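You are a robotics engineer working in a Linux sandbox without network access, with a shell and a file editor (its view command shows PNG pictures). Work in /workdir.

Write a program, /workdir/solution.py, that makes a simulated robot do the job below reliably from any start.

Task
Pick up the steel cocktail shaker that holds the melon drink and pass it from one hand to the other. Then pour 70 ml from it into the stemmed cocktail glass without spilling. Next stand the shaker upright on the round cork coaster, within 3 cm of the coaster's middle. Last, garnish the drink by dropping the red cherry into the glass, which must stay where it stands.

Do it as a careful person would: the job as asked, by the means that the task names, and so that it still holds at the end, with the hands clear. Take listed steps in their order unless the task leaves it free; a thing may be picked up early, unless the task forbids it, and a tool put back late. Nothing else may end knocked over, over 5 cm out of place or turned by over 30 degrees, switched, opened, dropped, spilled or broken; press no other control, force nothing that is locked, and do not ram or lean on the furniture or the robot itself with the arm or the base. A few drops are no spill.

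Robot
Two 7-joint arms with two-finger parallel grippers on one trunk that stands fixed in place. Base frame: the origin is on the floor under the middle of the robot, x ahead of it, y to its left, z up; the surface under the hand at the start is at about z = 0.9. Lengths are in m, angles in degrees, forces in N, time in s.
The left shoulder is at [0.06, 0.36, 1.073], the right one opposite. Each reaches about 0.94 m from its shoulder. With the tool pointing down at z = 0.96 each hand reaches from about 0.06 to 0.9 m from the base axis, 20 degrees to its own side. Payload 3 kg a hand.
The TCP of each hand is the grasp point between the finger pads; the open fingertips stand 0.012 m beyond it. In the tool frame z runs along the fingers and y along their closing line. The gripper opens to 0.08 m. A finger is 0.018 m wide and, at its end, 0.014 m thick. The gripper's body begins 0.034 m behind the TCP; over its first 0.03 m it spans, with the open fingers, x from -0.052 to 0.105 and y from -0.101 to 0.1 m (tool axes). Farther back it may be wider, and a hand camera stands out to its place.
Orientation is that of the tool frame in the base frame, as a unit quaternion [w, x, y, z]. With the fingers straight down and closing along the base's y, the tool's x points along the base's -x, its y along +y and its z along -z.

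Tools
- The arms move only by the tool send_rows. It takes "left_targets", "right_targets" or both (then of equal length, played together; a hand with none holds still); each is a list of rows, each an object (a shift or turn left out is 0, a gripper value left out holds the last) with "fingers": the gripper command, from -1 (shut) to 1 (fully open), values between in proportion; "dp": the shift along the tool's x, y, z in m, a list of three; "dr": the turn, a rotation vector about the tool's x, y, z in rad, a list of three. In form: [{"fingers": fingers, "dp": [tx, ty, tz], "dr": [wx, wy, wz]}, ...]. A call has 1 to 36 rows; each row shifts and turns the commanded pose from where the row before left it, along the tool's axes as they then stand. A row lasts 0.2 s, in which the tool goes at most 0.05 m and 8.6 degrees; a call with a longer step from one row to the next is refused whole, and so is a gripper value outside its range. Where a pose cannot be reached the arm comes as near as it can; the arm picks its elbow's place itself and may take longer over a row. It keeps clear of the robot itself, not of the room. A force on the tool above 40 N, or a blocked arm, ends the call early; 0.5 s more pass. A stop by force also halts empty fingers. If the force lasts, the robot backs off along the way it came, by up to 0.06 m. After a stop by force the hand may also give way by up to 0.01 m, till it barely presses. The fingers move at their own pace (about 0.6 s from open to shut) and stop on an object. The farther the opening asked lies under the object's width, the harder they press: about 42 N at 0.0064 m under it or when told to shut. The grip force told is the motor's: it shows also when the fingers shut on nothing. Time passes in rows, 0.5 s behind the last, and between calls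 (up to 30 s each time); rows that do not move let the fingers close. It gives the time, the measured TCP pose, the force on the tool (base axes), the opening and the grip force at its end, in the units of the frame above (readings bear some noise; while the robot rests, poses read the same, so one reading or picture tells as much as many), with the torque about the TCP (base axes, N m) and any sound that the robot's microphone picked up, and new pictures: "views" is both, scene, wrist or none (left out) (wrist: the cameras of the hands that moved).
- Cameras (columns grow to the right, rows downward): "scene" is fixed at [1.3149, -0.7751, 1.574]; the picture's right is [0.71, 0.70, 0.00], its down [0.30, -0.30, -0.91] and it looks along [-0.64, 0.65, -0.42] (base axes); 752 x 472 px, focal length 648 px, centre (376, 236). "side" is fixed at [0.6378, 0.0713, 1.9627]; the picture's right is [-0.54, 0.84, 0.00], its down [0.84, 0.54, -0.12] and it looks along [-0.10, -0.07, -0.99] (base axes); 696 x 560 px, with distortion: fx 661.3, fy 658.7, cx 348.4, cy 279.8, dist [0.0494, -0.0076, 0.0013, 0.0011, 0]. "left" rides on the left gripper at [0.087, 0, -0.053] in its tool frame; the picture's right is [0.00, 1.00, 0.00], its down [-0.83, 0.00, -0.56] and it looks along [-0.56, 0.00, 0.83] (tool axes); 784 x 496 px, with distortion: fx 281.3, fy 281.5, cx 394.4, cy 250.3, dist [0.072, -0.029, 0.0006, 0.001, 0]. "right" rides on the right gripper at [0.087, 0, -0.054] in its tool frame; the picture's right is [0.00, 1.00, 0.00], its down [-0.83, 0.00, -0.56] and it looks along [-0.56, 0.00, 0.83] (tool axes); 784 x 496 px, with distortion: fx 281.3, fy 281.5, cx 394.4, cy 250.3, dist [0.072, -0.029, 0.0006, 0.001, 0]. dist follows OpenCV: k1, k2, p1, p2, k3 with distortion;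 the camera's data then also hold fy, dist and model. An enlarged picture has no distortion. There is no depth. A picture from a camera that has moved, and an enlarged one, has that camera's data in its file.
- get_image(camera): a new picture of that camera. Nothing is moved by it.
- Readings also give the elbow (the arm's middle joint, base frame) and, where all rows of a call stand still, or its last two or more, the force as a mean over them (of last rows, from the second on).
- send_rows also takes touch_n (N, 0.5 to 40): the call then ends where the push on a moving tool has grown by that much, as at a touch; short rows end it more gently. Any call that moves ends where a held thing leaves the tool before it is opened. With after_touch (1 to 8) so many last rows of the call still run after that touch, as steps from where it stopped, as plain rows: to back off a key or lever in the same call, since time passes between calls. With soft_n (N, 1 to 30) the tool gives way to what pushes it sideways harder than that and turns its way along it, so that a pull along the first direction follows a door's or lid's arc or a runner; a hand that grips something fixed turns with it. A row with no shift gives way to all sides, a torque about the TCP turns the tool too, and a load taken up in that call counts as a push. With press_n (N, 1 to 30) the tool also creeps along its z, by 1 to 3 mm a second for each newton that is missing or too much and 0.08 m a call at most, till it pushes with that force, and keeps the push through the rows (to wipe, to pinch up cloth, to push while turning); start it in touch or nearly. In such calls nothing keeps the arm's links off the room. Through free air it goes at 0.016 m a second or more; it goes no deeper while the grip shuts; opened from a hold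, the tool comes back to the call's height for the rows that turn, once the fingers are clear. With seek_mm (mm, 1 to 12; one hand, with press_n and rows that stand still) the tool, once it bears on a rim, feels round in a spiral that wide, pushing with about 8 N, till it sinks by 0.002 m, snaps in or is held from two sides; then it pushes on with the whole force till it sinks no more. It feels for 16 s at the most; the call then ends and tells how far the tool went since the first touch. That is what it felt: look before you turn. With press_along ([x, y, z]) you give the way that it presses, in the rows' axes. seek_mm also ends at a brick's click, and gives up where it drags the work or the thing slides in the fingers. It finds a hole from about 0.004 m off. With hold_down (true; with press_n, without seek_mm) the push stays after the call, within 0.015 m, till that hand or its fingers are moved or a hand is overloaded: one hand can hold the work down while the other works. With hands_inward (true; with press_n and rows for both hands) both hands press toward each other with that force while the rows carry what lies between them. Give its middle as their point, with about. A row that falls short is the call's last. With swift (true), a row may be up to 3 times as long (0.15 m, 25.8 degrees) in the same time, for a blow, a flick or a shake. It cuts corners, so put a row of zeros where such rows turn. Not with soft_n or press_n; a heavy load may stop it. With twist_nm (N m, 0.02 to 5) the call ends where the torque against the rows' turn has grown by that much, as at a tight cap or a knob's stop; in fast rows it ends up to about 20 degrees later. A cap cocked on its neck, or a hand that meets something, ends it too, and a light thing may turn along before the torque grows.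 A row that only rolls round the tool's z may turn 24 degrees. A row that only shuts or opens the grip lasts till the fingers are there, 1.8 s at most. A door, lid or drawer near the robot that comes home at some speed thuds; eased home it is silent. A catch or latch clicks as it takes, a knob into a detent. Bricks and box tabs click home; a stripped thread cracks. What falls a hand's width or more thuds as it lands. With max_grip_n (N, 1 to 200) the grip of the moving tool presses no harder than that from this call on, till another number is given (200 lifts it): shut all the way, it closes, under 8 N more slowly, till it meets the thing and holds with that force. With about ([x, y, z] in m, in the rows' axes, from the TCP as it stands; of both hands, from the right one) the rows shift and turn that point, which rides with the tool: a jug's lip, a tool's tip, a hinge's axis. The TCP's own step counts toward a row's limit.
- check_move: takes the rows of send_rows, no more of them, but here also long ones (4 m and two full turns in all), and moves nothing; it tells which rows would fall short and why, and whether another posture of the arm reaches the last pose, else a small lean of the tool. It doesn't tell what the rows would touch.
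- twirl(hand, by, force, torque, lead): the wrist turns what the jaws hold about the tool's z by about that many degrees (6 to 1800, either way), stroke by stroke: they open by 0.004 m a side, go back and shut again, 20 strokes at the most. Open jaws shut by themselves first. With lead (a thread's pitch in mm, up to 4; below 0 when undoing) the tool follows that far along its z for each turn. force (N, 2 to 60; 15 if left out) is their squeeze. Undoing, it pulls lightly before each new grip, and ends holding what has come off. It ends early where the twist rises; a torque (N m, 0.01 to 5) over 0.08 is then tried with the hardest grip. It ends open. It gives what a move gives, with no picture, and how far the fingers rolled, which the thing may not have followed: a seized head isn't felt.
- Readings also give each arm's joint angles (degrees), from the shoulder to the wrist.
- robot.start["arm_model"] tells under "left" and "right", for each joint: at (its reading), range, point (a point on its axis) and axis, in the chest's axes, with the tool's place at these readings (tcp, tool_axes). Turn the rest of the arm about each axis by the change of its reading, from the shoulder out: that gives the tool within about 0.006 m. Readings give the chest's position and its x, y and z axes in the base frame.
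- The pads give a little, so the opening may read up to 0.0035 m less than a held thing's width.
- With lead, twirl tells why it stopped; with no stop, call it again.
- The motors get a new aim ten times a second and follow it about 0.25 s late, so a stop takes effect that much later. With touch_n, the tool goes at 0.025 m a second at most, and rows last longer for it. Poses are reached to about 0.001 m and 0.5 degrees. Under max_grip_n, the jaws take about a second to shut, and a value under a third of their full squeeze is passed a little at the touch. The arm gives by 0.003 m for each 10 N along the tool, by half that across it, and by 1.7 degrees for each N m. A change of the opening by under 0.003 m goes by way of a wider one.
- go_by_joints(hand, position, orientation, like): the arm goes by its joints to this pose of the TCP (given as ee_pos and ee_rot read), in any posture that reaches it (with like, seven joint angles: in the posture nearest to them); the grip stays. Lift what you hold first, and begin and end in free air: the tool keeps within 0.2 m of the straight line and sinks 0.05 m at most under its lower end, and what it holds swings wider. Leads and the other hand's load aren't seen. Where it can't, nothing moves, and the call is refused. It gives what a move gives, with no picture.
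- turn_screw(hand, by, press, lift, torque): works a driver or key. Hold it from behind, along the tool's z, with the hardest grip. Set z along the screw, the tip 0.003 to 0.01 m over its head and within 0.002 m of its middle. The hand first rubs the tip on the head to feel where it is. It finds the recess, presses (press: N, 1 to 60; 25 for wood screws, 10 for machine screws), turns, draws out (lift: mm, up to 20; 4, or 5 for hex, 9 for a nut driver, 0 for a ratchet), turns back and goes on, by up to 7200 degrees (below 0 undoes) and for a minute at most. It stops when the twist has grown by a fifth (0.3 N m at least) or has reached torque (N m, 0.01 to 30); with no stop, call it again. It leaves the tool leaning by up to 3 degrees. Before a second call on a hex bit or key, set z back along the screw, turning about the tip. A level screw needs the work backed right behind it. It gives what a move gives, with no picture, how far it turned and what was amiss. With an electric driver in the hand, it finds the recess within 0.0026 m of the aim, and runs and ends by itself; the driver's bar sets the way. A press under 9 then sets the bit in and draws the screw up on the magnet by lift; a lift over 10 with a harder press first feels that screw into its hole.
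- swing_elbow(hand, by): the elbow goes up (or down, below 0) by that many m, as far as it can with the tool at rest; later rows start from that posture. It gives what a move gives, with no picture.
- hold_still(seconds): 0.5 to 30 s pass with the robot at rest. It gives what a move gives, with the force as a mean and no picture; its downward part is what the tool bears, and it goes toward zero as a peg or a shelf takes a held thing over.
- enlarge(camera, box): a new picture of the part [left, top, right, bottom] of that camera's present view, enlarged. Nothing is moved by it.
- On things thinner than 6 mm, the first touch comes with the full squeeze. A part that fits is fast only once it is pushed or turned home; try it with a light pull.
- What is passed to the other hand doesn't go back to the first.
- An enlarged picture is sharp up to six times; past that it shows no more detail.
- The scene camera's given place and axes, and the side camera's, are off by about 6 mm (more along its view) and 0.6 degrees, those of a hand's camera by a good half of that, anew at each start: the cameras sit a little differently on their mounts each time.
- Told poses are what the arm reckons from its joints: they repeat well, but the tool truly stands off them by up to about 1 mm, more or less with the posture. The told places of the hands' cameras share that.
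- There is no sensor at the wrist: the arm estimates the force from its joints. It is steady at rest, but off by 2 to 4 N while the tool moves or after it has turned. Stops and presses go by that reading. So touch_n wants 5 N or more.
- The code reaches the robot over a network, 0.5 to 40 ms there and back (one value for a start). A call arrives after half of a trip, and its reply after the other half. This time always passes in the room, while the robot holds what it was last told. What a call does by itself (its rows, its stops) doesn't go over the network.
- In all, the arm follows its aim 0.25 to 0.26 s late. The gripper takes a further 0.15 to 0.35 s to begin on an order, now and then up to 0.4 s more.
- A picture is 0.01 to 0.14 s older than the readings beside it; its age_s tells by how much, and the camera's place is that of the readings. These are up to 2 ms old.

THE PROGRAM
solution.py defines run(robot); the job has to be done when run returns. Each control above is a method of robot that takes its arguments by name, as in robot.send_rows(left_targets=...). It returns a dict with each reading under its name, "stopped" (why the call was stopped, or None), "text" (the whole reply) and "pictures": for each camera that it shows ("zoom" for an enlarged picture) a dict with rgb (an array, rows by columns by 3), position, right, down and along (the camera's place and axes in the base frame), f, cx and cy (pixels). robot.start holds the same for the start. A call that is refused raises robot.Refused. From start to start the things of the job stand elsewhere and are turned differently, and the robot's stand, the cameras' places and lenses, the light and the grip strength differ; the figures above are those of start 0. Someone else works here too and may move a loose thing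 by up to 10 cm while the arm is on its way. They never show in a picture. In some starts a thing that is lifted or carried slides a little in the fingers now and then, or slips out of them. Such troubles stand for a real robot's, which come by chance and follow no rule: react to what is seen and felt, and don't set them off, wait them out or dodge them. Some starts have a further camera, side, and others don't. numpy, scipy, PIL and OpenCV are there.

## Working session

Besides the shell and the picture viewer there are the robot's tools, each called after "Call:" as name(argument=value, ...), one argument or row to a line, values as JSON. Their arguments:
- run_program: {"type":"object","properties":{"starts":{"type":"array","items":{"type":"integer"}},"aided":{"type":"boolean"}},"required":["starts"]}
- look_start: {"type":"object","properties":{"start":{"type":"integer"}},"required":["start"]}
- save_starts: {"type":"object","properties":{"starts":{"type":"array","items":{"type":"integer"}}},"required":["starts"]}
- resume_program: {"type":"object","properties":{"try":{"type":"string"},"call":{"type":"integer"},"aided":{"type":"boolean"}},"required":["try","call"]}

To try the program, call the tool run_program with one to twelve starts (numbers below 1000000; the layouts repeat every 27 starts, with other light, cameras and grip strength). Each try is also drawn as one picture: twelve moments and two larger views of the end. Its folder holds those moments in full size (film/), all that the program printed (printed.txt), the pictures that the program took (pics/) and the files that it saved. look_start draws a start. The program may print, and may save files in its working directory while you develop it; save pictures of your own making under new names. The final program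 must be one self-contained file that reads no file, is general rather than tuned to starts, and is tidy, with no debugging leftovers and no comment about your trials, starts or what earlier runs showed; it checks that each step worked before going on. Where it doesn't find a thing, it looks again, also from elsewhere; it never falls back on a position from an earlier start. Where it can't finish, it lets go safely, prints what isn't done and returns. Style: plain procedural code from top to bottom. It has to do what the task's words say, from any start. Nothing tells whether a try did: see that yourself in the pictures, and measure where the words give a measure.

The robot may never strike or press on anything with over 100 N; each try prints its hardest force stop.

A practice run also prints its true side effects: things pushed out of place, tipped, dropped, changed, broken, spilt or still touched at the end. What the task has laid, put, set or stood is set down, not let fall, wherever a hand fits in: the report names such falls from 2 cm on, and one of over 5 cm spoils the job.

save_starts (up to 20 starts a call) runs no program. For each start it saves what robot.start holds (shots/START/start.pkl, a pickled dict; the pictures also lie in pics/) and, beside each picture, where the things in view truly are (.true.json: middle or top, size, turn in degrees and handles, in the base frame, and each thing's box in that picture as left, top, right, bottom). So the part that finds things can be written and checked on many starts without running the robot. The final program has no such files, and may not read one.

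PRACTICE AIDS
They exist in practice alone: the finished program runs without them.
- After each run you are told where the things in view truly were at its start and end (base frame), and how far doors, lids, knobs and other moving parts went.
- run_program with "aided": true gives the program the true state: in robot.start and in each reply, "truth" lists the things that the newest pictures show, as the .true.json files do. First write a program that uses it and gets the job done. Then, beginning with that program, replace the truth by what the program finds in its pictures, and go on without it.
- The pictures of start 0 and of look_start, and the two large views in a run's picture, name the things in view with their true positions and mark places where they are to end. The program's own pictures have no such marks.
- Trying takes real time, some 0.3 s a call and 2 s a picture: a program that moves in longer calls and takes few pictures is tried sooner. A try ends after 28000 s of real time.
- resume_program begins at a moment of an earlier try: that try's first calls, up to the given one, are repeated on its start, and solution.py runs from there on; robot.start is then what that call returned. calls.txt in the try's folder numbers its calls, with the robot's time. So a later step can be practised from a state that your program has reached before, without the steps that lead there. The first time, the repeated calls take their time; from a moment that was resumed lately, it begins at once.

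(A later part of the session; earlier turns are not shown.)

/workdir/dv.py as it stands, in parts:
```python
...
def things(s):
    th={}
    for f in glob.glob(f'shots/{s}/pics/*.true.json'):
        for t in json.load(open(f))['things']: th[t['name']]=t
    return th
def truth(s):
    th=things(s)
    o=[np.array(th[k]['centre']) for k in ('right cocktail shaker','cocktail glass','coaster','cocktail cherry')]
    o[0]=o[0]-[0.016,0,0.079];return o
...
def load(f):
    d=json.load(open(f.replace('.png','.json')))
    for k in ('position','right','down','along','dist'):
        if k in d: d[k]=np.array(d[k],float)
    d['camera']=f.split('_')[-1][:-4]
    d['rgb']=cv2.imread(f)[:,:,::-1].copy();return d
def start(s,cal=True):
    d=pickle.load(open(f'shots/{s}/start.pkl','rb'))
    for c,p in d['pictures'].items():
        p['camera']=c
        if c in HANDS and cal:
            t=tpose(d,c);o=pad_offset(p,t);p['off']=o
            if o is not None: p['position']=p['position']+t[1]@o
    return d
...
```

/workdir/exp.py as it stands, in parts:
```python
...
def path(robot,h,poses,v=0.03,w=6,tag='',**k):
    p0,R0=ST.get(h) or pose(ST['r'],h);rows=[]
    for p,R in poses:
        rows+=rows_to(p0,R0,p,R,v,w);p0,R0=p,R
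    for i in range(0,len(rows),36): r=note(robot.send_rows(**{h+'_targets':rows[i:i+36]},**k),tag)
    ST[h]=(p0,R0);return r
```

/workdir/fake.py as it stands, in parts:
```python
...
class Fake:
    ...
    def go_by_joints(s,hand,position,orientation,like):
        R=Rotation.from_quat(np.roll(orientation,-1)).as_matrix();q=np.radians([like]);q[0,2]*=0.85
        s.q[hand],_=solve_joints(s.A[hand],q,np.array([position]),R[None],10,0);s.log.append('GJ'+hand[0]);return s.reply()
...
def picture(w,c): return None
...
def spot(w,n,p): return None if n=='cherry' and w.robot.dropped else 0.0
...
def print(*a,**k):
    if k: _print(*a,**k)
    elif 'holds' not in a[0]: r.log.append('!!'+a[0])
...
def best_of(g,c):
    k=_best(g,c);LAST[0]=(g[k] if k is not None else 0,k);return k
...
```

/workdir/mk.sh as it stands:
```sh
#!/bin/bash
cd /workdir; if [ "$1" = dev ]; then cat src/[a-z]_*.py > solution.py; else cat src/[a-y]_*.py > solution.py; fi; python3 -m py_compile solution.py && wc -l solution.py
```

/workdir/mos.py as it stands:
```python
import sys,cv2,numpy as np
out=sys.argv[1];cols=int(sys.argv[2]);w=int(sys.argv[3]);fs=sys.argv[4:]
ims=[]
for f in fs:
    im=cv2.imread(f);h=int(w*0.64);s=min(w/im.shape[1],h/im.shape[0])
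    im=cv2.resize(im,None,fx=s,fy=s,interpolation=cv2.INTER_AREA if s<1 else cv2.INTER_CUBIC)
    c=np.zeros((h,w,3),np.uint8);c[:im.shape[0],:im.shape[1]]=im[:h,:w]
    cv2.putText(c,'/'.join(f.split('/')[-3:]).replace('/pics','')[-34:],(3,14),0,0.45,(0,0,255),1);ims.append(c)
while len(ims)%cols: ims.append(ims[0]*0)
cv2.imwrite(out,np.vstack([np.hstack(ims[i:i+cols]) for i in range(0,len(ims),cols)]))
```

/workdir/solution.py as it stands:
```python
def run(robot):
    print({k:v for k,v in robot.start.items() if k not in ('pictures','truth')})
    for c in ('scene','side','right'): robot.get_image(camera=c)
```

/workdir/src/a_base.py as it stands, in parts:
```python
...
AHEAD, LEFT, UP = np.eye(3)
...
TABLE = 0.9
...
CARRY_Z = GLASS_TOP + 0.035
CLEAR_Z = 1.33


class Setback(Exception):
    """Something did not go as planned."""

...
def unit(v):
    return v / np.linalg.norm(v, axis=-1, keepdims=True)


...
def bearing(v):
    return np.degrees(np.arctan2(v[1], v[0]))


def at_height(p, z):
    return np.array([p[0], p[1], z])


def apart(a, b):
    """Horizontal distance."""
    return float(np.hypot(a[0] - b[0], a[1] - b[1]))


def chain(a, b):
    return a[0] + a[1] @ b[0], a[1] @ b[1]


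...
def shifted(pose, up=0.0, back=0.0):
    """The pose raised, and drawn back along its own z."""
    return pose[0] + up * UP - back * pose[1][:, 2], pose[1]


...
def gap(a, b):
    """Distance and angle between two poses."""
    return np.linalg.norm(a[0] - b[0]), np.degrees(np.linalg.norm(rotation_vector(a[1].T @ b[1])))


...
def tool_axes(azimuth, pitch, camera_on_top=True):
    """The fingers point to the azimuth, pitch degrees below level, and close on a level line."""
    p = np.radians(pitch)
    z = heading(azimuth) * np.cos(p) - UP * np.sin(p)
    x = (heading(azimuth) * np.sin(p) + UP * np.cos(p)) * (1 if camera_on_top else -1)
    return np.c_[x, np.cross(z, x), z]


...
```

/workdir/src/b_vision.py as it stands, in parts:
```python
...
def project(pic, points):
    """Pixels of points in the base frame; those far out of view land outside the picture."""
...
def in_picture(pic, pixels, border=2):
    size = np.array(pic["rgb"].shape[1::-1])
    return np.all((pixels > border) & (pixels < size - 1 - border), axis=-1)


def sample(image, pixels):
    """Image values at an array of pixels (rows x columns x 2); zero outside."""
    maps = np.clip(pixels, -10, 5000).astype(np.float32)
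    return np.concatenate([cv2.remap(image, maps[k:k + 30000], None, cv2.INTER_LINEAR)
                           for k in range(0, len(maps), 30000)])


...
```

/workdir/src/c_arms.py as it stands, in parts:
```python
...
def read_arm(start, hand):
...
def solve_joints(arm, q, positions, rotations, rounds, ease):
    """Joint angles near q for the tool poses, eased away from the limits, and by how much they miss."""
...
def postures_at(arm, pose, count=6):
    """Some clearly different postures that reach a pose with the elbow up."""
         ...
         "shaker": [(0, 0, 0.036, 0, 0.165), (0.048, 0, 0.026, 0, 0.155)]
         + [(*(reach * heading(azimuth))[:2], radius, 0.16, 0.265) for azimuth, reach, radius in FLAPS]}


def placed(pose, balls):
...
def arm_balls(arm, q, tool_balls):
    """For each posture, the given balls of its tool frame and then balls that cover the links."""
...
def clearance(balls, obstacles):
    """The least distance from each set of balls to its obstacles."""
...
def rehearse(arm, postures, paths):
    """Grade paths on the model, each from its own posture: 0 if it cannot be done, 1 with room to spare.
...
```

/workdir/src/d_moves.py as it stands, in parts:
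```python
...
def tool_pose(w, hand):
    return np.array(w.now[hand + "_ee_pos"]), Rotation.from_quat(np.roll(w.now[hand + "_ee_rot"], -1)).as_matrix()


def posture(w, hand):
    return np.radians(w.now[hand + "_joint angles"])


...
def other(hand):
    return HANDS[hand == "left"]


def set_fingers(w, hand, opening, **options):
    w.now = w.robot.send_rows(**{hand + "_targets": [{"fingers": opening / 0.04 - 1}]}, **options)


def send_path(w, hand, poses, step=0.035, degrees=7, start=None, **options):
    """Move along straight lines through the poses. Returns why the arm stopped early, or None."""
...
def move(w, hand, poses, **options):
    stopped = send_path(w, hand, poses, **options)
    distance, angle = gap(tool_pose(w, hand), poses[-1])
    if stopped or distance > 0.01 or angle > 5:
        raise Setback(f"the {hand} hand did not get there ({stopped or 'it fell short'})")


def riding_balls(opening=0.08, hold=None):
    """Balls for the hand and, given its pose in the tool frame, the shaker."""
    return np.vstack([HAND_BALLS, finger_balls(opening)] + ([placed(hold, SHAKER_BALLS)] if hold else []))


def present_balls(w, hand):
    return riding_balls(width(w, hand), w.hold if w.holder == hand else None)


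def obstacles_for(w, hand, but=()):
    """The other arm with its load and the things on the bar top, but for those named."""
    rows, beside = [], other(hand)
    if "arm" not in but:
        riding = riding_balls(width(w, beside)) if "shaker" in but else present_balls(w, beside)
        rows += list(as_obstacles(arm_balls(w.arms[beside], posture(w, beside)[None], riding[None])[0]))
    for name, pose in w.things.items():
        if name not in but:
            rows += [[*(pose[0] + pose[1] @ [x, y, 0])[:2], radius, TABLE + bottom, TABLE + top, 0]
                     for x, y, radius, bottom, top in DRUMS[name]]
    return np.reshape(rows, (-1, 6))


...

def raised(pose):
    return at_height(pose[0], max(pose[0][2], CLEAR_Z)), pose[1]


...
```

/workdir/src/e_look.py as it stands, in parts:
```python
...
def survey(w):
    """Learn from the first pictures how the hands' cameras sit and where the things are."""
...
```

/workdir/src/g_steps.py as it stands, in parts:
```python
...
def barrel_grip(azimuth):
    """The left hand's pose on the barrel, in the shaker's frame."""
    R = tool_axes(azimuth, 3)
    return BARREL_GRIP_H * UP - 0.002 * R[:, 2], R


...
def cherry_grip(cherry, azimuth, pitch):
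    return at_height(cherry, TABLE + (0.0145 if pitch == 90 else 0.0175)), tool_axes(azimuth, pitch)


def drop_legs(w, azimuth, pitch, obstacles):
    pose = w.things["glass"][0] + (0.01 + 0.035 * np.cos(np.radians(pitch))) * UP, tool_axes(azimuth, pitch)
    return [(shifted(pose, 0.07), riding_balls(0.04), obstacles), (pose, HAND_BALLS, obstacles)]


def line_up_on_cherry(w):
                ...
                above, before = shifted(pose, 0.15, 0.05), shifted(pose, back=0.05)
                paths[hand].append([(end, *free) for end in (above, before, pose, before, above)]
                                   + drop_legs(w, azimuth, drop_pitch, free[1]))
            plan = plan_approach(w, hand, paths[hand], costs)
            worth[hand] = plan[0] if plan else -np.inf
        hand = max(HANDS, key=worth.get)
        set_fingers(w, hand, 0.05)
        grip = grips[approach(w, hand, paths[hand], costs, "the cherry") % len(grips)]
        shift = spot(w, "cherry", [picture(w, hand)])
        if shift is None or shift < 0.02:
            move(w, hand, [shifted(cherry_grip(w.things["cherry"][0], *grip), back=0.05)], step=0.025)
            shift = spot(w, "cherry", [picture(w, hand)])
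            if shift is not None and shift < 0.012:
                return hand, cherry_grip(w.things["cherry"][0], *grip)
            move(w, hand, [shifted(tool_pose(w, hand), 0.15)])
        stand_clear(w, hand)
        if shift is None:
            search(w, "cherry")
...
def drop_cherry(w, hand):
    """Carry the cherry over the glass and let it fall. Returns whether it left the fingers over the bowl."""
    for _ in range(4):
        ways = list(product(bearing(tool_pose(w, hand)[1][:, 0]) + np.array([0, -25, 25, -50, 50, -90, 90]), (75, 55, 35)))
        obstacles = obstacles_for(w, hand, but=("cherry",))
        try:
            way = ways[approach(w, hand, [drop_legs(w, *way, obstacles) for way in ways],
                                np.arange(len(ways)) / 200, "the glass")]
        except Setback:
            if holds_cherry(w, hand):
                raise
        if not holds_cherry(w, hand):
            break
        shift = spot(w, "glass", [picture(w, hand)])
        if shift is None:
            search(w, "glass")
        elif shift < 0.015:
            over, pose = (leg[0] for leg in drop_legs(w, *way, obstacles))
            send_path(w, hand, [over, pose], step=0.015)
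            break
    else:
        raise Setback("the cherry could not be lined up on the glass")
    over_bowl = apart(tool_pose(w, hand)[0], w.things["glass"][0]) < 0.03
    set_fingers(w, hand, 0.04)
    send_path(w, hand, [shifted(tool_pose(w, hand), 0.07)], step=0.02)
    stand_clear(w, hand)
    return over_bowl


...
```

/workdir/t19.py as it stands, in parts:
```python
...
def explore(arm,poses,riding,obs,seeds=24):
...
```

```bash
cd /workdir; python3 - <<'E'
s=open('src/d_moves.py').read()
a=s.index("def raised(pose):")
s=s[:a]+'''def overhead(arm, pose):
    """A pose high over the things: above the given one, or as much nearer to the shoulder as the reach demands."""
    top = at_height(pose[0], max(pose[0][2], CLEAR_Z))
    wrist = top - 0.21 * pose[1][:, 2] - arm["points"][0]
    too_far = np.hypot(*wrist[:2]) - np.sqrt(max(0.68 ** 2 - wrist[2] ** 2, 0.09))
    return top - max(too_far, 0) * unit(at_height(wrist, 0)), pose[1]


def swing_is_clear(arm, start, end, riding, obstacles):
    """Whether the arm stays well clear of everything when its joints go evenly from one posture to another."""
    balls = arm_balls(arm, np.linspace(start, end, 16), np.tile(riding, (16, 1, 1)))
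    return clearance(balls, obstacles).min() > 0.04 and (balls[..., 2] - balls[..., 3]).min() > TABLE + 0.05


def plan_approach(w, hand, paths, costs):
    """The best way onto one of the paths: straight, over the top, or over the top in another posture.

    Returns its worth, the path's index, the poses on the way and the other posture; or None.
    """
    arm, here, q = w.arms[hand], tool_pose(w, hand), posture(w, hand)
    free = present_balls(w, hand), obstacles_for(w, hand)
    over, tops = overhead(arm, here), [overhead(arm, path[0][0]) for path in paths]

    def graded(ways):
        grades = rehearse(arm, [q if new is None else new for _, _, new, _ in ways],
                          [[(pose, *free) for pose in lead] + paths[k] for k, lead, new, _ in ways])
        extra = np.array([costs[k] + cost for k, _, _, cost in ways])
        best = best_of(grades, extra)
        return [] if best is None else [(np.sqrt(grades[best]) - extra[best], *ways[best][:3])]

    plans = graded([(k, [here, here], None, 0.0) for k in range(len(paths))]
                   + [(k, [over, top], None, 0.05) for k, top in enumerate(tops)])
    good_enough = plans and plans[0][0] > 0.7 - min(costs)
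    if not good_enough and w.holder is None and rehearse(arm, [q], [[(over, *free)]])[0] > 0:
        lifted = solve_joints(arm, q[None], over[0][None], over[1][None], 12, 0)[0][0]
        known, ways = {}, []
        for k, top in enumerate(tops):
            key = top[0].tobytes() + top[1].tobytes()
            if key not in known:
                known[key] = [new for new in postures_at(arm, top) if swing_is_clear(arm, lifted, new, *free)]
            ways += [(k, [top], new, 0.15) for new in known[key]]
        plans += graded(ways) if ways else []
    return max(plans, key=lambda plan: plan[0], default=None)


def approach(w, hand, paths, costs, purpose):
    """Bring the hand to the first pose of the best of the paths and return that path's index."""
    for _ in range(3):
        plan = plan_approach(w, hand, paths, costs)
        if plan is None:
            break
        _, k, lead, new_posture = plan
        if new_posture is None:
            move(w, hand, lead + [paths[k][0][0]])
            return k
        move(w, hand, [overhead(w.arms[hand], tool_pose(w, hand))])
        w.now = w.robot.go_by_joints(hand=hand, position=lead[0][0].tolist(), like=np.degrees(new_posture).tolist(),
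                                     orientation=np.roll(Rotation.from_matrix(lead[0][1]).as_quat(), 1).tolist())
    raise Setback(f"the {hand} hand has no clear way to {purpose}")


'''
open('src/d_moves.py','w').write(s)
s=open('src/g_steps.py').read()
a=s.index("def drop_legs(");b=s.index("        shift = spot(w, \"cherry\", [picture(w, hand)])\n        if shift is None or")
s=s[:a]+'''def turning_cost(w, hand, pose):
    return gap(tool_pose(w, hand), pose)[1] / 1000


def ways_to_cherry(w, hand):
    """Paths that take the cherry in each of the grips, and their costs."""
    free = riding_balls(0.05), obstacles_for(w, hand, but=("cherry",))
    paths, costs = [], []
    for azimuth, pitch in CHERRY_GRIPS:
        pose = cherry_grip(w.things["cherry"][0], azimuth, pitch)
        before = shifted(pose, back=0.05)
        paths.append([(end, *free) for end in (shifted(pose, 0.15, 0.05), before, pose, before, shifted(before, 0.15))])
        costs.append(abs(90 - pitch) / 200 + turning_cost(w, hand, pose))
    return paths, costs


def drop_pose(glass, azimuth, pitch):
    return glass + (0.01 + 0.035 * np.cos(np.radians(pitch))) * UP, tool_axes(azimuth, pitch)


def ways_to_glass(w, hand):
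    """Paths that bring the cherry just over the glass in each of the drops, and their costs."""
    obstacles = obstacles_for(w, hand, but=("cherry",))
    poses = [drop_pose(w.things["glass"][0], *drop) for drop in CHERRY_DROPS]
    paths = [[(shifted(pose, 0.07), riding_balls(0.04), obstacles), (pose, HAND_BALLS, obstacles)] for pose in poses]
    return paths, [turning_cost(w, hand, pose) + (75 - pitch) / 400 for pose, (_, pitch) in zip(poses, CHERRY_DROPS)]


def worth_for_cherry(w, hand):
    plans = [plan_approach(w, hand, *ways(w, hand)) for ways in (ways_to_cherry, ways_to_glass)]
    return min(plan[0] if plan else -np.inf for plan in plans)


def line_up_on_cherry(w):
    """Bring the hand that suits best just before the cherry, following it if it is moved. Returns hand and pose."""
    for _ in range(6):
        worth = worth_for_cherry(w, "left")
        hand = "left" if worth > 0.7 or worth >= worth_for_cherry(w, "right") else "right"
        set_fingers(w, hand, 0.05)
        grip = CHERRY_GRIPS[approach(w, hand, *ways_to_cherry(w, hand), "the cherry")]
'''+s[b:]
a=s.index("        ways = list(product(bearing(tool_pose");b=s.index("        except Setback:\n            if holds_cherry")
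s=s[:a]+'''        try:
            drop = CHERRY_DROPS[approach(w, hand, *ways_to_glass(w, hand), "the glass")]
'''+s[b:]
s=s.replace('''            over, pose = (leg[0] for leg in drop_legs(w, *way, obstacles))
            send_path(w, hand, [over, pose], step=0.015)
''','''            pose = drop_pose(w.things["glass"][0], *drop)
            send_path(w, hand, [shifted(pose, 0.07), pose], step=0.015)
''')
open('src/g_steps.py','w').write(s)
s=open('src/a_base.py').read()
s=s.replace("CLEAR_Z = 1.33\n","CLEAR_Z = 1.33\n# The fingers' azimuth and pitch.\nCHERRY_GRIPS = list(product(range(-180, 180, 20), (90, 110, 72, 55, 40)))\nCHERRY_DROPS = list(product(range(-180, 180, 15), (75, 55, 35)))\n")
open('src/a_base.py','w').write(s)
E
cat > fk.sh <<'E'
export OMP_NUM_THREADS=1 OPENBLAS_NUM_THREADS=1; (python3 fake.py $1 $2 $(seq 0 13) > tmp/a.txt 2>&1 &  python3 fake.py $1 $2 $(seq 14 26) > tmp/b.txt 2>&1; wait); cat tmp/a.txt tmp/b.txt | sed 's/rwaiti:1.00@100.4//; s/:1.00@/@/g' | cut -c1-400
E
bash fk.sh 0 0
```

```text
0   lshake:0.90@-30/3 right@-105 glass@75 lview@-55/1 the s@40 lview@-75/11 lcherr@-120/90 lglass@-105/55 143s cpu2
1   lshake:0.98@20/3 right:0.98@-25 glass:0.90@75 lview@-10/1 the s:0.89@70 lview@-30/-4 lcherr:0.80@140/90 lglass@0/55 150s cpu2
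2   lshake@-20/3 right@-95 glass:0.94@75 lview@-55/1 the s@30 lview@-60/11 lcherr@-80/90 lglass@-75/35 145s cpu2
3   lshake:0.33@-38/3 right@-113 glass:0.90@85 lview:0.97@-45/1 the s@20 lview:0.96@-60/11 lcherr@-160/90 lglass@-165/75 147s cpu2
4   lshake@10/3 right@-20 glass@75 lview@-10/8 the s:0.91@70 lview@-15/11 lcherr:0.93@120/70 lglass@-30/55 149s cpu2
5   lshake:0.92@-30/3 right@-105 glass@75 lview@-55/1 the s:0.95@40 lview@-60/-4 lcherr@-100/90 lglass@-105/75 143s cpu2
6   lshake@-30/3 right@-105 glass@75 lview@-55/1 the s@40 lview@-75/11 lcherr:0.83@-180/90 lglass@15/75 147s cpu2
7   lshake@-30/3 right@-105 glass:0.91@75 lview@-55/1 the s@40 lview@-60/11 lcherr@160/90 lglass@-120/75 144s cpu2
8   lshake@20/3 right@-25 glass:0.90@75 lview@-25/1 the s@20 lview@-30/-4 lcherr@100/90 lglass@0/75 145s cpu2
9   lshake@-30/3 right@-105 glass:0.97@75 lview@-55/1 the s@30 lview@-60/11 lcherr@-100/90 lglass@-105/35 144s cpu2
10   lshake@-38/3 right@-113 glass:0.91@75 lview@-55/1 the s@40 lview@-60/-4 lcherr@-100/90 lglass@-120/75 142s cpu2
11   lshake:0.97@-30/3 right:0.97@-105 glass:0.90@85 lview@-60/1 the s@40 lview@-105/11 lcherr@160/90 lglass@165/75 142s cpu2
12   lshake@10/3 right@-20 glass:0.90@75 lview:0.90@-25/8 the s@40 lview@-30/-4 lcherr@0/90 lglass@0/75 147s cpu2
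13   lshake:0.97@-30/3 right:0.97@-105 glass@75 lview@-55/1 the s@60 lview@-75/11 lcherr:0.92@-80/90 lglass@-90/75 142s cpu2
14   lshake@-20/3 right@-95 glass@75 lview@-55/1 the s@50 lview@-75/-4 lcherr:0.43@-180/70 lglass@-120/75 148s cpu10
15   lshake@-30/3 right@-105 glass@75 lview@-55/1 the s@60 lview@-75/-4 lcherr@160/90 lglass@165/75 144s cpu2
16   lshake:0.58@30/3 right@-15 glass@75 lview@-10/1 the s@40 lview@-30/11 GJl lcherr@-20/90 lglass@-15/75 141s cpu8
17   lshake@-20/3 right@-95 glass@75 lview@-55/1 the s:0.95@40 lview@-105/11 lcherr@-160/90 lglass:0.89@-75/35 147s cpu2
18   lshake:0.97@-20/3 right:0.97@-95 glass@75 lview@-55/1 the s@50 lview@-45/-4 lcherr@140/90 lglass@135/75 145s cpu2
19   lshake@-20/3 right@-95 glass@75 lview@-55/1 the s@30 lview@-60/11 lcherr@-100/90 lglass@-105/75 144s cpu2
20   lshake@10/3 right@-20 glass:0.95@75 lview@-10/1 the s@30 lview:0.75@-30/-4 lcherr@20/90 lglass@15/55 144s cpu2
21   lshake@-20/3 right@-95 glass@75 lview@-55/1 the s@50 lview@-75/-4 lcherr@-120/90 lglass@-90/55 144s cpu2
22   lshake:0.66@30/3 right@-15 glass:0.90@75 lview@-10/1 the s:0.99@30 lview@-30/-4 lcherr:0.93@120/90 lglass@-105/55 146s cpu2
23   GJl lshake:0.11@-38/3 right@-113 glass:0.90@75 lview@-55/1 the s@20 lview@-60/-4 lcherr@160/90 lglass@-15/55 147s cpu3
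24   lshake@-30/3 right@-105 glass@65 lview@-65/1 the s:0.91@50 lview@-105/11 GJr rcherr:0.01@0/40 GJr rglass@75/35 149s cpu11
25   lshake:0.88@-30/3 right@-105 glass@75 lview@-55/1 the s@50 lview@-75/-4 lcherr@140/90 lglass@135/75 144s cpu2
26   lshake:0.90@-30/3 right@-105 glass:0.90@85 lview@-60/1 the s@40 lview:0.96@-45/11 lcherr@140/70 lglass@90/75 147s cpu2
```

```bash
cd /workdir; python3 - <<'E'
def rep(f,a,b,n=1):
    s=open(f).read(); assert s.count(a)==n,(f,a,s.count(a)); open(f,'w').write(s.replace(a,b))
rep('src/g_steps.py','shifted(pose, 0.07)','shifted(pose, 0.03, 0.05)',2)
rep('src/g_steps.py','[shifted(tool_pose(w, hand), 0.07)]','[shifted(tool_pose(w, hand), 0.03, 0.05)]')
rep('src/a_base.py','(75, 55, 35)))','(75, 55, 38, 24)))')
E
bash fk.sh 0 0 | awk '{printf "%s ",$1; for(i=2;i<=NF;i++) if($i ~ /:|GJ|<|!!|cpu|rch/) printf "%s ",$i; print ""}'
```

```text
0 lshake:0.90@-30/3 cpu2 
1 lshake:0.98@20/3 right:0.98@-25 glass:0.90@75 s:0.89@70 lcherr:0.80@140/90 cpu2 
2 glass:0.94@75 cpu2 
3 lshake:0.33@-38/3 glass:0.90@85 lview:0.97@-45/1 lview:0.96@-60/11 cpu3 
4 s:0.91@70 lcherr:0.93@120/70 cpu2 
5 lshake:0.92@-30/3 s:0.95@40 cpu2 
6 lcherr:0.83@-180/90 cpu2 
7 glass:0.91@75 cpu2 
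8 glass:0.90@75 cpu2 
9 glass:0.97@75 lglass:0.95@-90/55 cpu2 
10 glass:0.91@75 cpu2 
11 lshake:0.97@-30/3 right:0.97@-105 glass:0.90@85 cpu2 
12 glass:0.90@75 lview:0.90@-25/8 cpu2 
13 lshake:0.97@-30/3 right:0.97@-105 lcherr:0.92@-80/90 cpu2 
14 lcherr:0.43@-180/70 cpu11 
15 cpu2 
16 lshake:0.58@30/3 GJl cpu11 
17 s:0.95@40 cpu2 
18 lshake:0.97@-20/3 right:0.97@-95 cpu2 
19 cpu2 
20 glass:0.95@75 lview:0.75@-30/-4 cpu2 
21 cpu2 
22 lshake:0.66@30/3 glass:0.90@75 s:0.99@30 lcherr:0.93@120/90 cpu2 
23 GJl lshake:0.11@-38/3 glass:0.90@75 cpu3 
24 s:0.91@50 lglass:0.72@-75/24 cpu6 
25 lshake:0.88@-30/3 cpu2 
26 lshake:0.90@-30/3 glass:0.90@85 lview:0.96@-45/11 cpu2 
```

```bash
cd /workdir; cat > t20.py <<'E'
from t19 import *
for n in (3,23,16,22):
    T=truth(n);d=start(n,False)
    w=SimpleNamespace(things={'glass':(at_height(T[1],GLASS_TOP),np.eye(3)),'cherry':(T[3],np.eye(3))})
    obs=np.array([[*(pose[0] + pose[1] @ [x, y, 0])[:2], radius, TABLE + bottom, TABLE + top, 0] for name,pose in w.things.items() for x, y, radius, bottom, top in DRUMS[name]])
    print(n,'shaker',T[0][:2],'glass',T[1][:2])
    arm=read_arm(d,'left');sh=(at_height(T[0],TABLE),np.eye(3))
    for back in (0,0.07):
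      gr=(-55,-45,-38,-30,-20,20,30,38)
      g,parts,q=explore(arm,[shifted(chain(sh,barrel_grip(a)),back=back) for a in gr],riding_balls(0.08),obs,60)
      for k in range(len(gr)): print('  ',back,gr[k],round(g[k],2),parts[k][1:].round(1),q[k].round())
E
python3 t20.py
```

```text
3 shaker [0.515 0.358] glass [ 0.67  -0.003]
   0 -55 1.06 [ 1.5  1.1  9.8 15. ] [-67.  -2.  42. 152.  98.  84.  29.]
   0 -45 1.06 [ 1.2  1.1  9.6 14.5] [ 51. -20. -73. 157. 103.  60.  23.]
   0 -38 1.06 [ 1.2  1.1  9.4 14.5] [ 63. -54. -82. 156. 107.  27.   5.]
   0 -30 1.06 [ 1.1  1.1  9.3 14.2] [-120.   45.  101.  158.  124.   35.   -4.]
   0 -20 1.05 [ 1.   1.1  9.  14.4] [ 63. -57. -84. 158. 146.  31. -32.]
   0 20 0.97 [1.  1.1 7.2 7.7] [ 116.   65.  -92.  157. -149.   26.   43.]
   0 30 1.06 [1.3 1.1 6.9 8. ] [ -64.  -59.   84.  156. -126.   23.   15.]
   0 38 1.06 [1.2 1.1 6.8 8.3] [ -62.  -53.   82.  156. -106.   28.   -6.]
   0.07 -55 1.06 [ 1.4  1.1 11.9 15.7] [-68.  -3.  31. 153.  87.  90.  29.]
   0.07 -45 0.83 [ 0.8  1.1 11.5 15.7] [ 27. -21. -62. 161.  90.  66.  27.]
   0.07 -38 0.53 [ 0.5  1.1 11.2 15.7] [ 43. -54. -76. 165.  89.  31.  21.]
   0.07 -30 0.38 [ 0.4  1.1 10.9 15.7] [-138.   55.  107.  167.  109.   27.    5.]
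   0.07 -20 0.66 [ 0.7  0.9 10.4 15.7] [-132.   79.   91.  163.  151.   13.  -56.]
   0.07 20 0.57 [0.6 1.1 7.3 8.8] [ 133.   74.  -95.  165. -144.   15.   44.]
   0.07 30 0.2 [ 0.2  1.1  6.5 10.1] [ -23.  -32.   53.  169. -111.   51.  -17.]
   0.07 38 0.55 [0.5 1.1 6.  9.3] [-41. -49.  75. 165. -90.  35. -22.]
23 shaker [ 0.743 -0.001] glass [ 0.748 -0.143]
   0 -55 1.07 [1.9 1.1 2.  6.1] [ 31.  32.  -9. 102. 137.  52.  34.]
   0 -45 1.07 [1.2 1.1 1.8 6.8] [-23.  50.  58.  97. 146.  27. -12.]
   0 -38 0.14 [0.1 1.1 1.6 6.5] [-14.  41.  46. 100. 160.  34. -12.]
   0 -30 -0.15 [-0.2  1.1  1.4  6. ] [ 14.  31.  15. 103. 164.  39.  -4.]
   0 -20 0.0 [1.5 1.1 1.6 2.3] [ 30.  67.  -8.  33.  -1. 157.  -7.]
   0 20 -0.15 [-0.2  1.1 33.3 20.4] [ 164.   16.  114.    6.  -63.  104. -209.]
   0 30 -0.15 [-0.2  1.1 33.3 20.4] [ 144.  -16.  153.    6.  -19.   77. -209.]
   0 38 0.0 [0.5 0.4 0.7 1.8] [ 13.  78.  33.  37.  -4. 171.  91.]
   0.07 -55 1.07 [1.3 1.1 3.4 7.7] [-112.  -36.  125.  118.  145.   71.   45.]
   0.07 -45 1.07 [1.3 1.1 3.1 8.4] [-35.  41.  63. 114. 146.  33.  -9.]
   0.07 -38 0.16 [0.2 1.1 3.  8.1] [-23.  30.  50. 117. 160.  40.  -8.]
   0.07 -30 -0.15 [-0.2  1.1  2.5  7.6] [ 17.  20.  10. 119. 164.  46.  -1.]
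   0.07 -20 -0.15 [-0.2  0.3  3.8  5.9] [ 105.   99.  -93.  115.  164.   32. -209.]
   0.07 20 0.94 [3.3 1.1 0.9 5.9] [-89. -51. 120. 103. -77.  40. -42.]
   0.07 30 0.14 [1.7 0.3 0.1 5.1] [-82. -74. 104.  97. -31.  36. -68.]
   0.07 38 -0.15 [-0.2  0.   0.2  4.3] [  0.  99.  95.  88. 164. 126. -93.]
16 shaker [0.524 0.286] glass [0.715 0.078]
   0 -55 1.07 [1.3 1.1 3.3 8.6] [-68.  -6.  55. 155. 110.  81.  29.]
   0 -45 1.07 [1.1 1.1 3.2 8.4] [ 49. -13. -59. 158. 118.  62.  19.]
   0 -38 0.93 [0.9 1.1 3.1 8.2] [ 41. -14. -48. 160. 129.  60.  15.]
   0 -30 1.07 [1.2 1.1 3.  8.6] [-106.   48.   98.  157.  143.   35.  -22.]
   0 -20 0.28 [0.3 1.1 3.  8. ] [ 60. -25. -62. 162. 158.  52. -10.]
   0 20 1.07 [1.1 1.1 2.  6.3] [ -47.  -28.   73.  158. -127.   48.   -6.]
   0 30 1.07 [1.6 1.1 1.9 5.8] [ -60.  -69.   85.  152. -104.   13.    0.]
   0 38 1.07 [1.4 1.1 1.9 6. ] [  56.   -3.  -25.  154. -108.   79.  -28.]
   0.07 -55 1.07 [ 1.1  1.1  5.1 10.7] [ 32. -13. -56. 158.  93.  73.  28.]
   0.07 -45 0.63 [ 0.6  1.1  4.8 10.5] [ 46. -34. -68. 164. 101.  48.  19.]
   0.07 -38 0.48 [ 0.5  1.1  4.6 10.4] [ 50. -44. -70. 166. 113.  37.   7.]
   0.07 -30 0.43 [ 0.4  1.1  4.4 10.4] [-126.   55.  106.  166.  133.   29.  -16.]
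   0.07 -20 0.18 [ 0.2  1.1  4.1 10.2] [ 56. -59. -78. 170. 155.  35. -40.]
   0.07 20 1.01 [1.  1.1 2.9 7. ] [ 135.   84.  -93.  156. -134.    2.   38.]
   0.07 30 0.75 [0.8 1.1 2.7 7.7] [-40. -61.  80. 162. -84.  24. -22.]
   0.07 38 1.07 [1.1 1.1 2.5 7.5] [ 63.  -7. -19. 157. -97.  85. -29.]
22 shaker [0.516 0.267] glass [ 0.712 -0.073]
   0 -55 1.07 [ 1.2  1.1  8.9 14.5] [-67. -10.  58. 157. 114.  82.  29.]
   0 -45 1.03 [ 1.   1.1  8.7 14.3] [ 60. -20. -66. 159. 120.  55.  14.]
   0 -38 1.02 [ 1.   1.1  8.5 14.2] [-111.   32.  106.  159.  131.   44.    0.]
   0 -30 1.06 [ 1.1  1.1  8.3 14.4] [-105.   49.   98.  158.  147.   36.  -26.]
   0 -20 -0.02 [-0.   1.1  8.2 14.1] [ 75. -47. -81. 162. 162.  46. -36.]
   0 20 1.07 [ 1.1  1.1  6.5 10.4] [ -46.  -31.   75.  158. -122.   46.   -7.]
   0 30 1.07 [ 1.1  1.1  6.1 10.3] [  62.   -7.  -30.  158. -115.   77.  -27.]
   0 38 1.07 [1.4 1.1 5.9 9.6] [  57.   -3.  -23.  153. -104.   80.  -28.]
   0.07 -55 0.89 [ 0.9  1.1 11.2 16.8] [ 53. -35. -75. 160.  87.  50.  26.]
   0.07 -45 0.45 [ 0.5  1.1 10.8 16.4] [ 40. -30. -59. 166. 106.  52.  19.]
   0.07 -38 0.29 [ 0.3  1.1 10.6 16.2] [ 46. -39. -63. 168. 118.  42.   7.]
   0.07 -30 0.32 [ 0.3  1.1 10.2 16.3] [-124.   56.  106.  168.  138.   29.  -22.]
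   0.07 -20 0.03 [ 0.   1.1  9.8 16.1] [ 58. -60. -78. 172. 158.  37. -44.]
   0.07 20 0.74 [ 0.7  1.1  7.3 11.4] [ -38.  -72.   80.  162. -107.   11.    2.]
   0.07 30 0.8 [ 0.8  1.1  6.5 11.3] [-21. -25.  65. 162. -94.  59. -25.]
   0.07 38 1.07 [ 1.2  1.1  5.9 10.5] [ 64.  -5. -17. 156. -94.  86. -29.]
```

```bash
cd /workdir; cat > t21.py <<'E'
from dv import *
A={}
for n in range(47):
    th=things(n)
    for k,t in th.items():
        c=t.get('centre') or t.get('top')
        A.setdefault(k,[]).append((n,c,t.get('size'),th['coaster']['centre'],th['right cocktail shaker']['centre']))
for k,v in A.items():
    c=np.array([x[1] for x in v if x[1] is not None])
    if len(c)==0: print(k,'none');continue
    if c[:,0].min()<1.2: print(f'{k:35s}',len(v),c.min(0),c.max(0),v[0][2],'to coaster %.2f shaker %.2f'%(min(apart(x[1],x[3]) for x in v),min(apart(x[1],x[4]) for x in v)))
for k in A:
    if 'switch' in k:
        for x in A[k]: print(k,x[0],x[1],x[3])
E
python3 t21.py
```

```text
right cocktail shaker               47 [ 0.531 -0.001  0.979] [0.799 0.567 0.979] [0.068, 0.1, 0.158] to coaster 0.26 shaker 0.00
cocktail glass                      47 [ 0.586 -0.164  0.97 ] [0.851 0.214 0.97 ] [0.103, 0.1, 0.14] to coaster 0.15 shaker 0.13
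coaster                             47 [ 0.582 -0.429  0.903] [0.853 0.073 0.903] [0.1, 0.1, 0.006] to coaster 0.00 shaker 0.26
cocktail cherry                     47 [ 0.499 -0.047  0.91 ] [0.807 0.346 0.91 ] [0.022, 0.022, 0.02] to coaster 0.14 shaker 0.09
right cocktail shaker strainer      46 [ 0.546 -0.038  1.105] [0.814 0.53  1.105] None to coaster 0.23 shaker 0.04
right cocktail shaker lid           45 [0.552 0.043 1.099] [0.82  0.611 1.099] None to coaster 0.31 shaker 0.05
lime wedge                          4 [ 0.591 -0.4    0.909] [ 0.722 -0.3    0.909] [0.048, 0.021, 0.018] to coaster 0.11 shaker 0.52
```

```bash
cd /workdir; grep -l -i switch shots/*/pics/*.true.json | head; python3 -c "
import json;d=json.load(open('shots/3/pics/000_scene.true.json'));print(d.keys());print([t['name'] for t in d['things']])"; grep -rh -i switch runs/*/*.txt | head -5 | cut -c1-400; cat > t22.py <<'E'
from dv import *
ims=[]
for n in range(27):
    T=truth(n)
    if T[2][1]>-0.25: continue
    d=start(n)
    g=np.stack(np.meshgrid(np.arange(1.0,0.3,-0.003),np.arange(0.1,-0.95,-0.003),[0.9],indexing='ij'),-1)[:,:,0]
    im=np.zeros(g.shape,np.uint8)
    for c in ('right','scene','side'):
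        p=d['pictures'][c];u=project(p,g);m=in_picture(p,u);im[m]=sample(p['rgb'],u)[m]
    im=im[:,:,::-1].copy()
    for y in (-0.4,-0.5,-0.6,-0.7): cv2.line(im,(int((0.1-y)/0.003),0),(int((0.1-y)/0.003),8),(0,0,255),1)
    cv2.imwrite(f'tmp/top{n}.png',im);ims.append(f'tmp/top{n}.png');print(n,T[2][:2],file=sys.stderr)
print(*ims)
E
python3 mos.py tmp/m.png 3 350 $(python3 t22.py)
```

```text
dict_keys(['time_s', 'things'])
['right cocktail shaker', 'cocktail glass', 'coaster', 'cocktail cherry', 'right cocktail shaker strainer', 'right cocktail shaker lid', 'lime wedge']3 [ 0.694 -0.377]
8 [ 0.738 -0.429]
9 [ 0.65  -0.257]
12 [ 0.609 -0.306]
20 [ 0.772 -0.25 ]
23 [ 0.74  -0.351]
```

View /workdir/tmp/m.png

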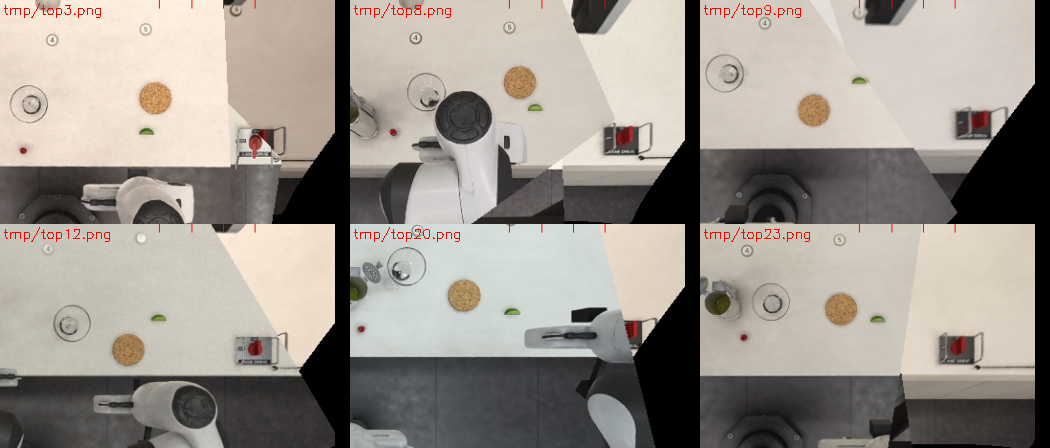

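```bash
cd /workdir; python3 - <<'E'
def rep(f,a,b,n=1):
    s=open(f).read(); assert s.count(a)==n,(f,a,s.count(a)); open(f,'w').write(s.replace(a,b))
rep('src/c_arms.py','''for azimuth, reach, radius in FLAPS]}
''','''for azimuth, reach, radius in FLAPS]}
BEYOND_WORK_AREA = (0.7, WORK_AREA[1][0] - 1, 1, TABLE, TABLE + 0.06, 0)
''')
rep('src/d_moves.py','rows, beside = [], other(hand)','rows, beside = [BEYOND_WORK_AREA], other(hand)')
rep('src/d_moves.py','return np.reshape(rows, (-1, 6))','return np.array(rows)')
E
cat > t23.py <<'E'
from dv import *
for n in range(int(sys.argv[1]),int(sys.argv[2])):
    T=truth(n);line=f'{n:2d}'
    for drop in (0,1):
        d=pickle.load(open(f'shots/{n}/start.pkl','rb'))
        if drop: d['pictures'].pop('side',None)
        w=SimpleNamespace(robot=SimpleNamespace(start=d),now=d,offsets={h:np.zeros(3) for h in HANDS},things={})
        t=time.time();survey(w)
        if not drop: line+=' off '+' '.join(str((w.offsets[h]*1000).round().astype(int)) for h in HANDS)
        line+=' | '
        for k,name in enumerate(SPOTTERS):
            p=w.things.get(name)
            line+=' --' if p is None else ' %2.0f'%(apart(p[0],T[k])*1000)+(' (%.0f)'%bearing(p[1][:,0]) if k==0 else '')
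    print(line,'%.1fs'%(time.time()-t),flush=True)
E
export OMP_NUM_THREADS=1 OPENBLAS_NUM_THREADS=1; (python3 t23.py 0 24 > tmp/a.txt 2>&1 & python3 t23.py 24 47 > tmp/b.txt 2>&1; wait); cat tmp/a.txt tmp/b.txt
```

```text
 0 off [-4 -2 -1] [ 1 -3 -2] |   2 (-1)  3  3  2 |   2 (-1)  3  3  2 2.2s
 1 off [ 3 -2 -3] [0 0 2] |   4 (1)  4  3  2 |   4 (1)  4  3  2 2.5s
 2 off [1 0 2] [ 5 -3 -1] |   2 (0)  2  5  2 |   2 (0)  2  5  2 2.1s
 3 off [3 2 2] [ 1  0 -2] |   3 (-0)  3  5  3 |   3 (-0)  3  5  3 2.2s
 4 off [-5  1  5] [ 1 -1 -3] |   4 (1)  1  3  2 |   4 (1)  1  3  2 2.1s
 5 off [-5  0  0] [ 2  0 -1] |   3 (-1)  8  3  6 |   3 (-1)  8  3  6 1.9s
 6 off [1 0 0] [-1 -1  0] |   1 (0)  5  7  2 |   1 (0)  5  7  2 2.3s
 7 off [-3  3  3] [-1 -1  6] |   3 (0)  4  4  5 |   3 (0)  4  4  5 2.4s
 8 off [ 0  2 -2] [-1  2  3] |   5 (-0)  0  4  5 |   5 (-0)  0  4  5 2.2s
 9 off [-1  1  2] [ 0  2 -6] |   1 (-0)  4  1  1 |   1 (-0)  4  1  1 2.1s
10 off [-4  1  3] [-7 -1  7] |   0 (0)  3  4  1 |   0 (0)  3  4  1 2.2s
11 off [-3  0  4] [ 3  0 -5] |   2 (-0)  2  6  2 |   2 (-0)  2  6  2 2.4s
12 off [ 1 -2  2] [-4  3  7] |   2 (1)  3  4  2 |   2 (1)  3  4  2 2.4s
13 off [2 2 2] [ 1 -2 -1] |   4 (1)  2  5  3 |   4 (1)  2  5  3 2.3s
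14 off [ 3  0 -2] [2 0 2] |   2 (1)  3  3  4 |   2 (1)  3  3  4 2.1s
15 off [ 0  2 -5] [-2  0 -1] |   4 (-1)  3  1  4 |   4 (-1)  3  1  4 2.2s
16 off [ 0 -3  1] [ 2  0 -1] |   1 (-0)  2  5  2 |   1 (-0)  2  5  2 2.2s
17 off [-1 -2  2] [-2 -1  3] |   0 (1)  6  4  1 |   0 (1)  6  4  1 2.4s
18 off [-1 -1  2] [ 0  2 -6] |   6 (-1)  3  3  3 |   6 (-1)  3  3  3 2.5s
19 off [ 1  0 -2] [-1  0 -3] |   4 (-0)  4  4  7 |   4 (-0)  4  4  7 2.0s
20 off [-5  0  2] [ 1 -1 -3] |   6 (-0)  6  5  5 |   6 (-0)  6  5  5 2.2s
21 off [-1  3 -3] [-1  0 -1] |   2 (-1) --  2  2 |   2 (-1) --  2  2 2.4s
22 off [ 1  2 -3] [ 4  1 -2] |   2 (0)  0  4  1 |   2 (0)  0  4  1 2.2s
23 off [ 0  1 -3] [2 2 3] |   2 (-0)  7  3  3 |   2 (-0)  7  3  3 2.2s
24 off [ 1  2 -7] [ 6  2 -5] |   2 (-1)  2  1  1 |   2 (-1)  2  1  1 2.4s
25 off [-2  0  3] [ 0 -4  0] |   2 (0)  6  1  4 |   2 (0)  6  1  4 2.3s
26 off [-2  0  0] [ 2  0 -2] |   1 (-0)  5  0  3 |   1 (-0)  5  0  3 2.2s
27 off [-3 -1  2] [ 0 -5 -2] |   2 (-1)  8  5  4 |   2 (-1)  8  5  4 2.3s
28 off [ 0 -1  7] [1 1 0] |   4 (2)  2  1  3 |   4 (2)  2  1  3 2.0s
29 off [-3  1  6] [0 1 0] |   1 (-0)  2  6  0 |   1 (-0)  2  6  0 2.2s
30 off [0 1 5] [-1  2  1] |   1 (-0)  1  1  2 |   1 (-0)  1  1  2 1.8s
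31 off [-4  1 -1] [ 2 -1 -8] |   3 (-0)  1  2  4 |   3 (-0)  1  2  4 2.5s
32 off [ 3 -2 -4] [-4  2 -2] |   4 (-0)  8  3  6 |   4 (-0)  8  3  6 2.0s
33 off [-1 -2  2] [-1 -5  0] |   3 (1) --  3  4 |   3 (1) --  3  4 2.2s
34 off [1 2 2] [ 2  2 -4] |   3 (1)  5  4  5 |   3 (1)  5  4  5 2.2s
35 off [-4 -2  0] [-2  2 -3] |   1 (0)  3  2  4 |   1 (0)  3  2  4 2.4s
36 off [1 0 0] [2 2 0] |   2 (0)  3  5  2 |   2 (0)  3  5  2 2.3s
37 off [ 1 -1 -4] [-1  2  3] |   1 (-1)  3  1  1 |   1 (-1)  3  1  1 2.2s
38 off [-2 -2  2] [ 3 -3 -2] |   1 (0)  3  1  1 |   1 (0)  3  1  1 2.1s
39 off [-2 -3 -3] [-2  2  2] |   2 (-1)  3  4  2 |   2 (-1)  3  4  2 2.2s
40 off [ 2  0 -1] [ 0 -1  1] |   2 (0)  3  3  2 |   2 (0)  3  3  2 2.6s
41 off [ 3  0 -8] [-2  0  2] |  13 (-2) --  2  6 |  13 (-2) --  2  6 2.3s
42 off [ 2 -2 -1] [5 1 2] |   9 (-1)  7  2  8 |   9 (-1)  7  2  8 2.4s
43 off [ 3 -1 -7] [-1  1  0] |   3 (-0)  5  6  2 |   3 (-0)  5  6  2 2.6s
44 off [-3 -3  4] [ 0  2 -4] |   2 (0)  5  1  1 |   2 (0)  5  1  1 2.0s
45 off [4 1 2] [-3  1  5] |   3 (-1)  2  4  2 |   3 (-1)  2  4  2 2.4s
46 off [4 1 2] [ 4  1 -5] |   6 (-2)  4  4  4 |   6 (-2)  4  4  4 2.4s
```

```bash
cd /workdir; bash fk.sh 0 0 | awk '{printf "%s ",$1; for(i=2;i<=NF;i++) if($i ~ /:0\.[0-7]|GJ|<|!!|rch/) printf "%s ",$i; print ""}' | awk 'NF>1'; ./mk.sh dev
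```

```text
3 lshake:0.33@-38/3 
14 lcherr:0.43@-180/70 
16 lshake:0.58@30/3 GJl 
20 lview:0.75@-30/-4 
22 lshake:0.66@30/3 
23 GJl lshake:0.11@-38/3 
24 lglass:0.72@-75/24 
1538 solution.py
```

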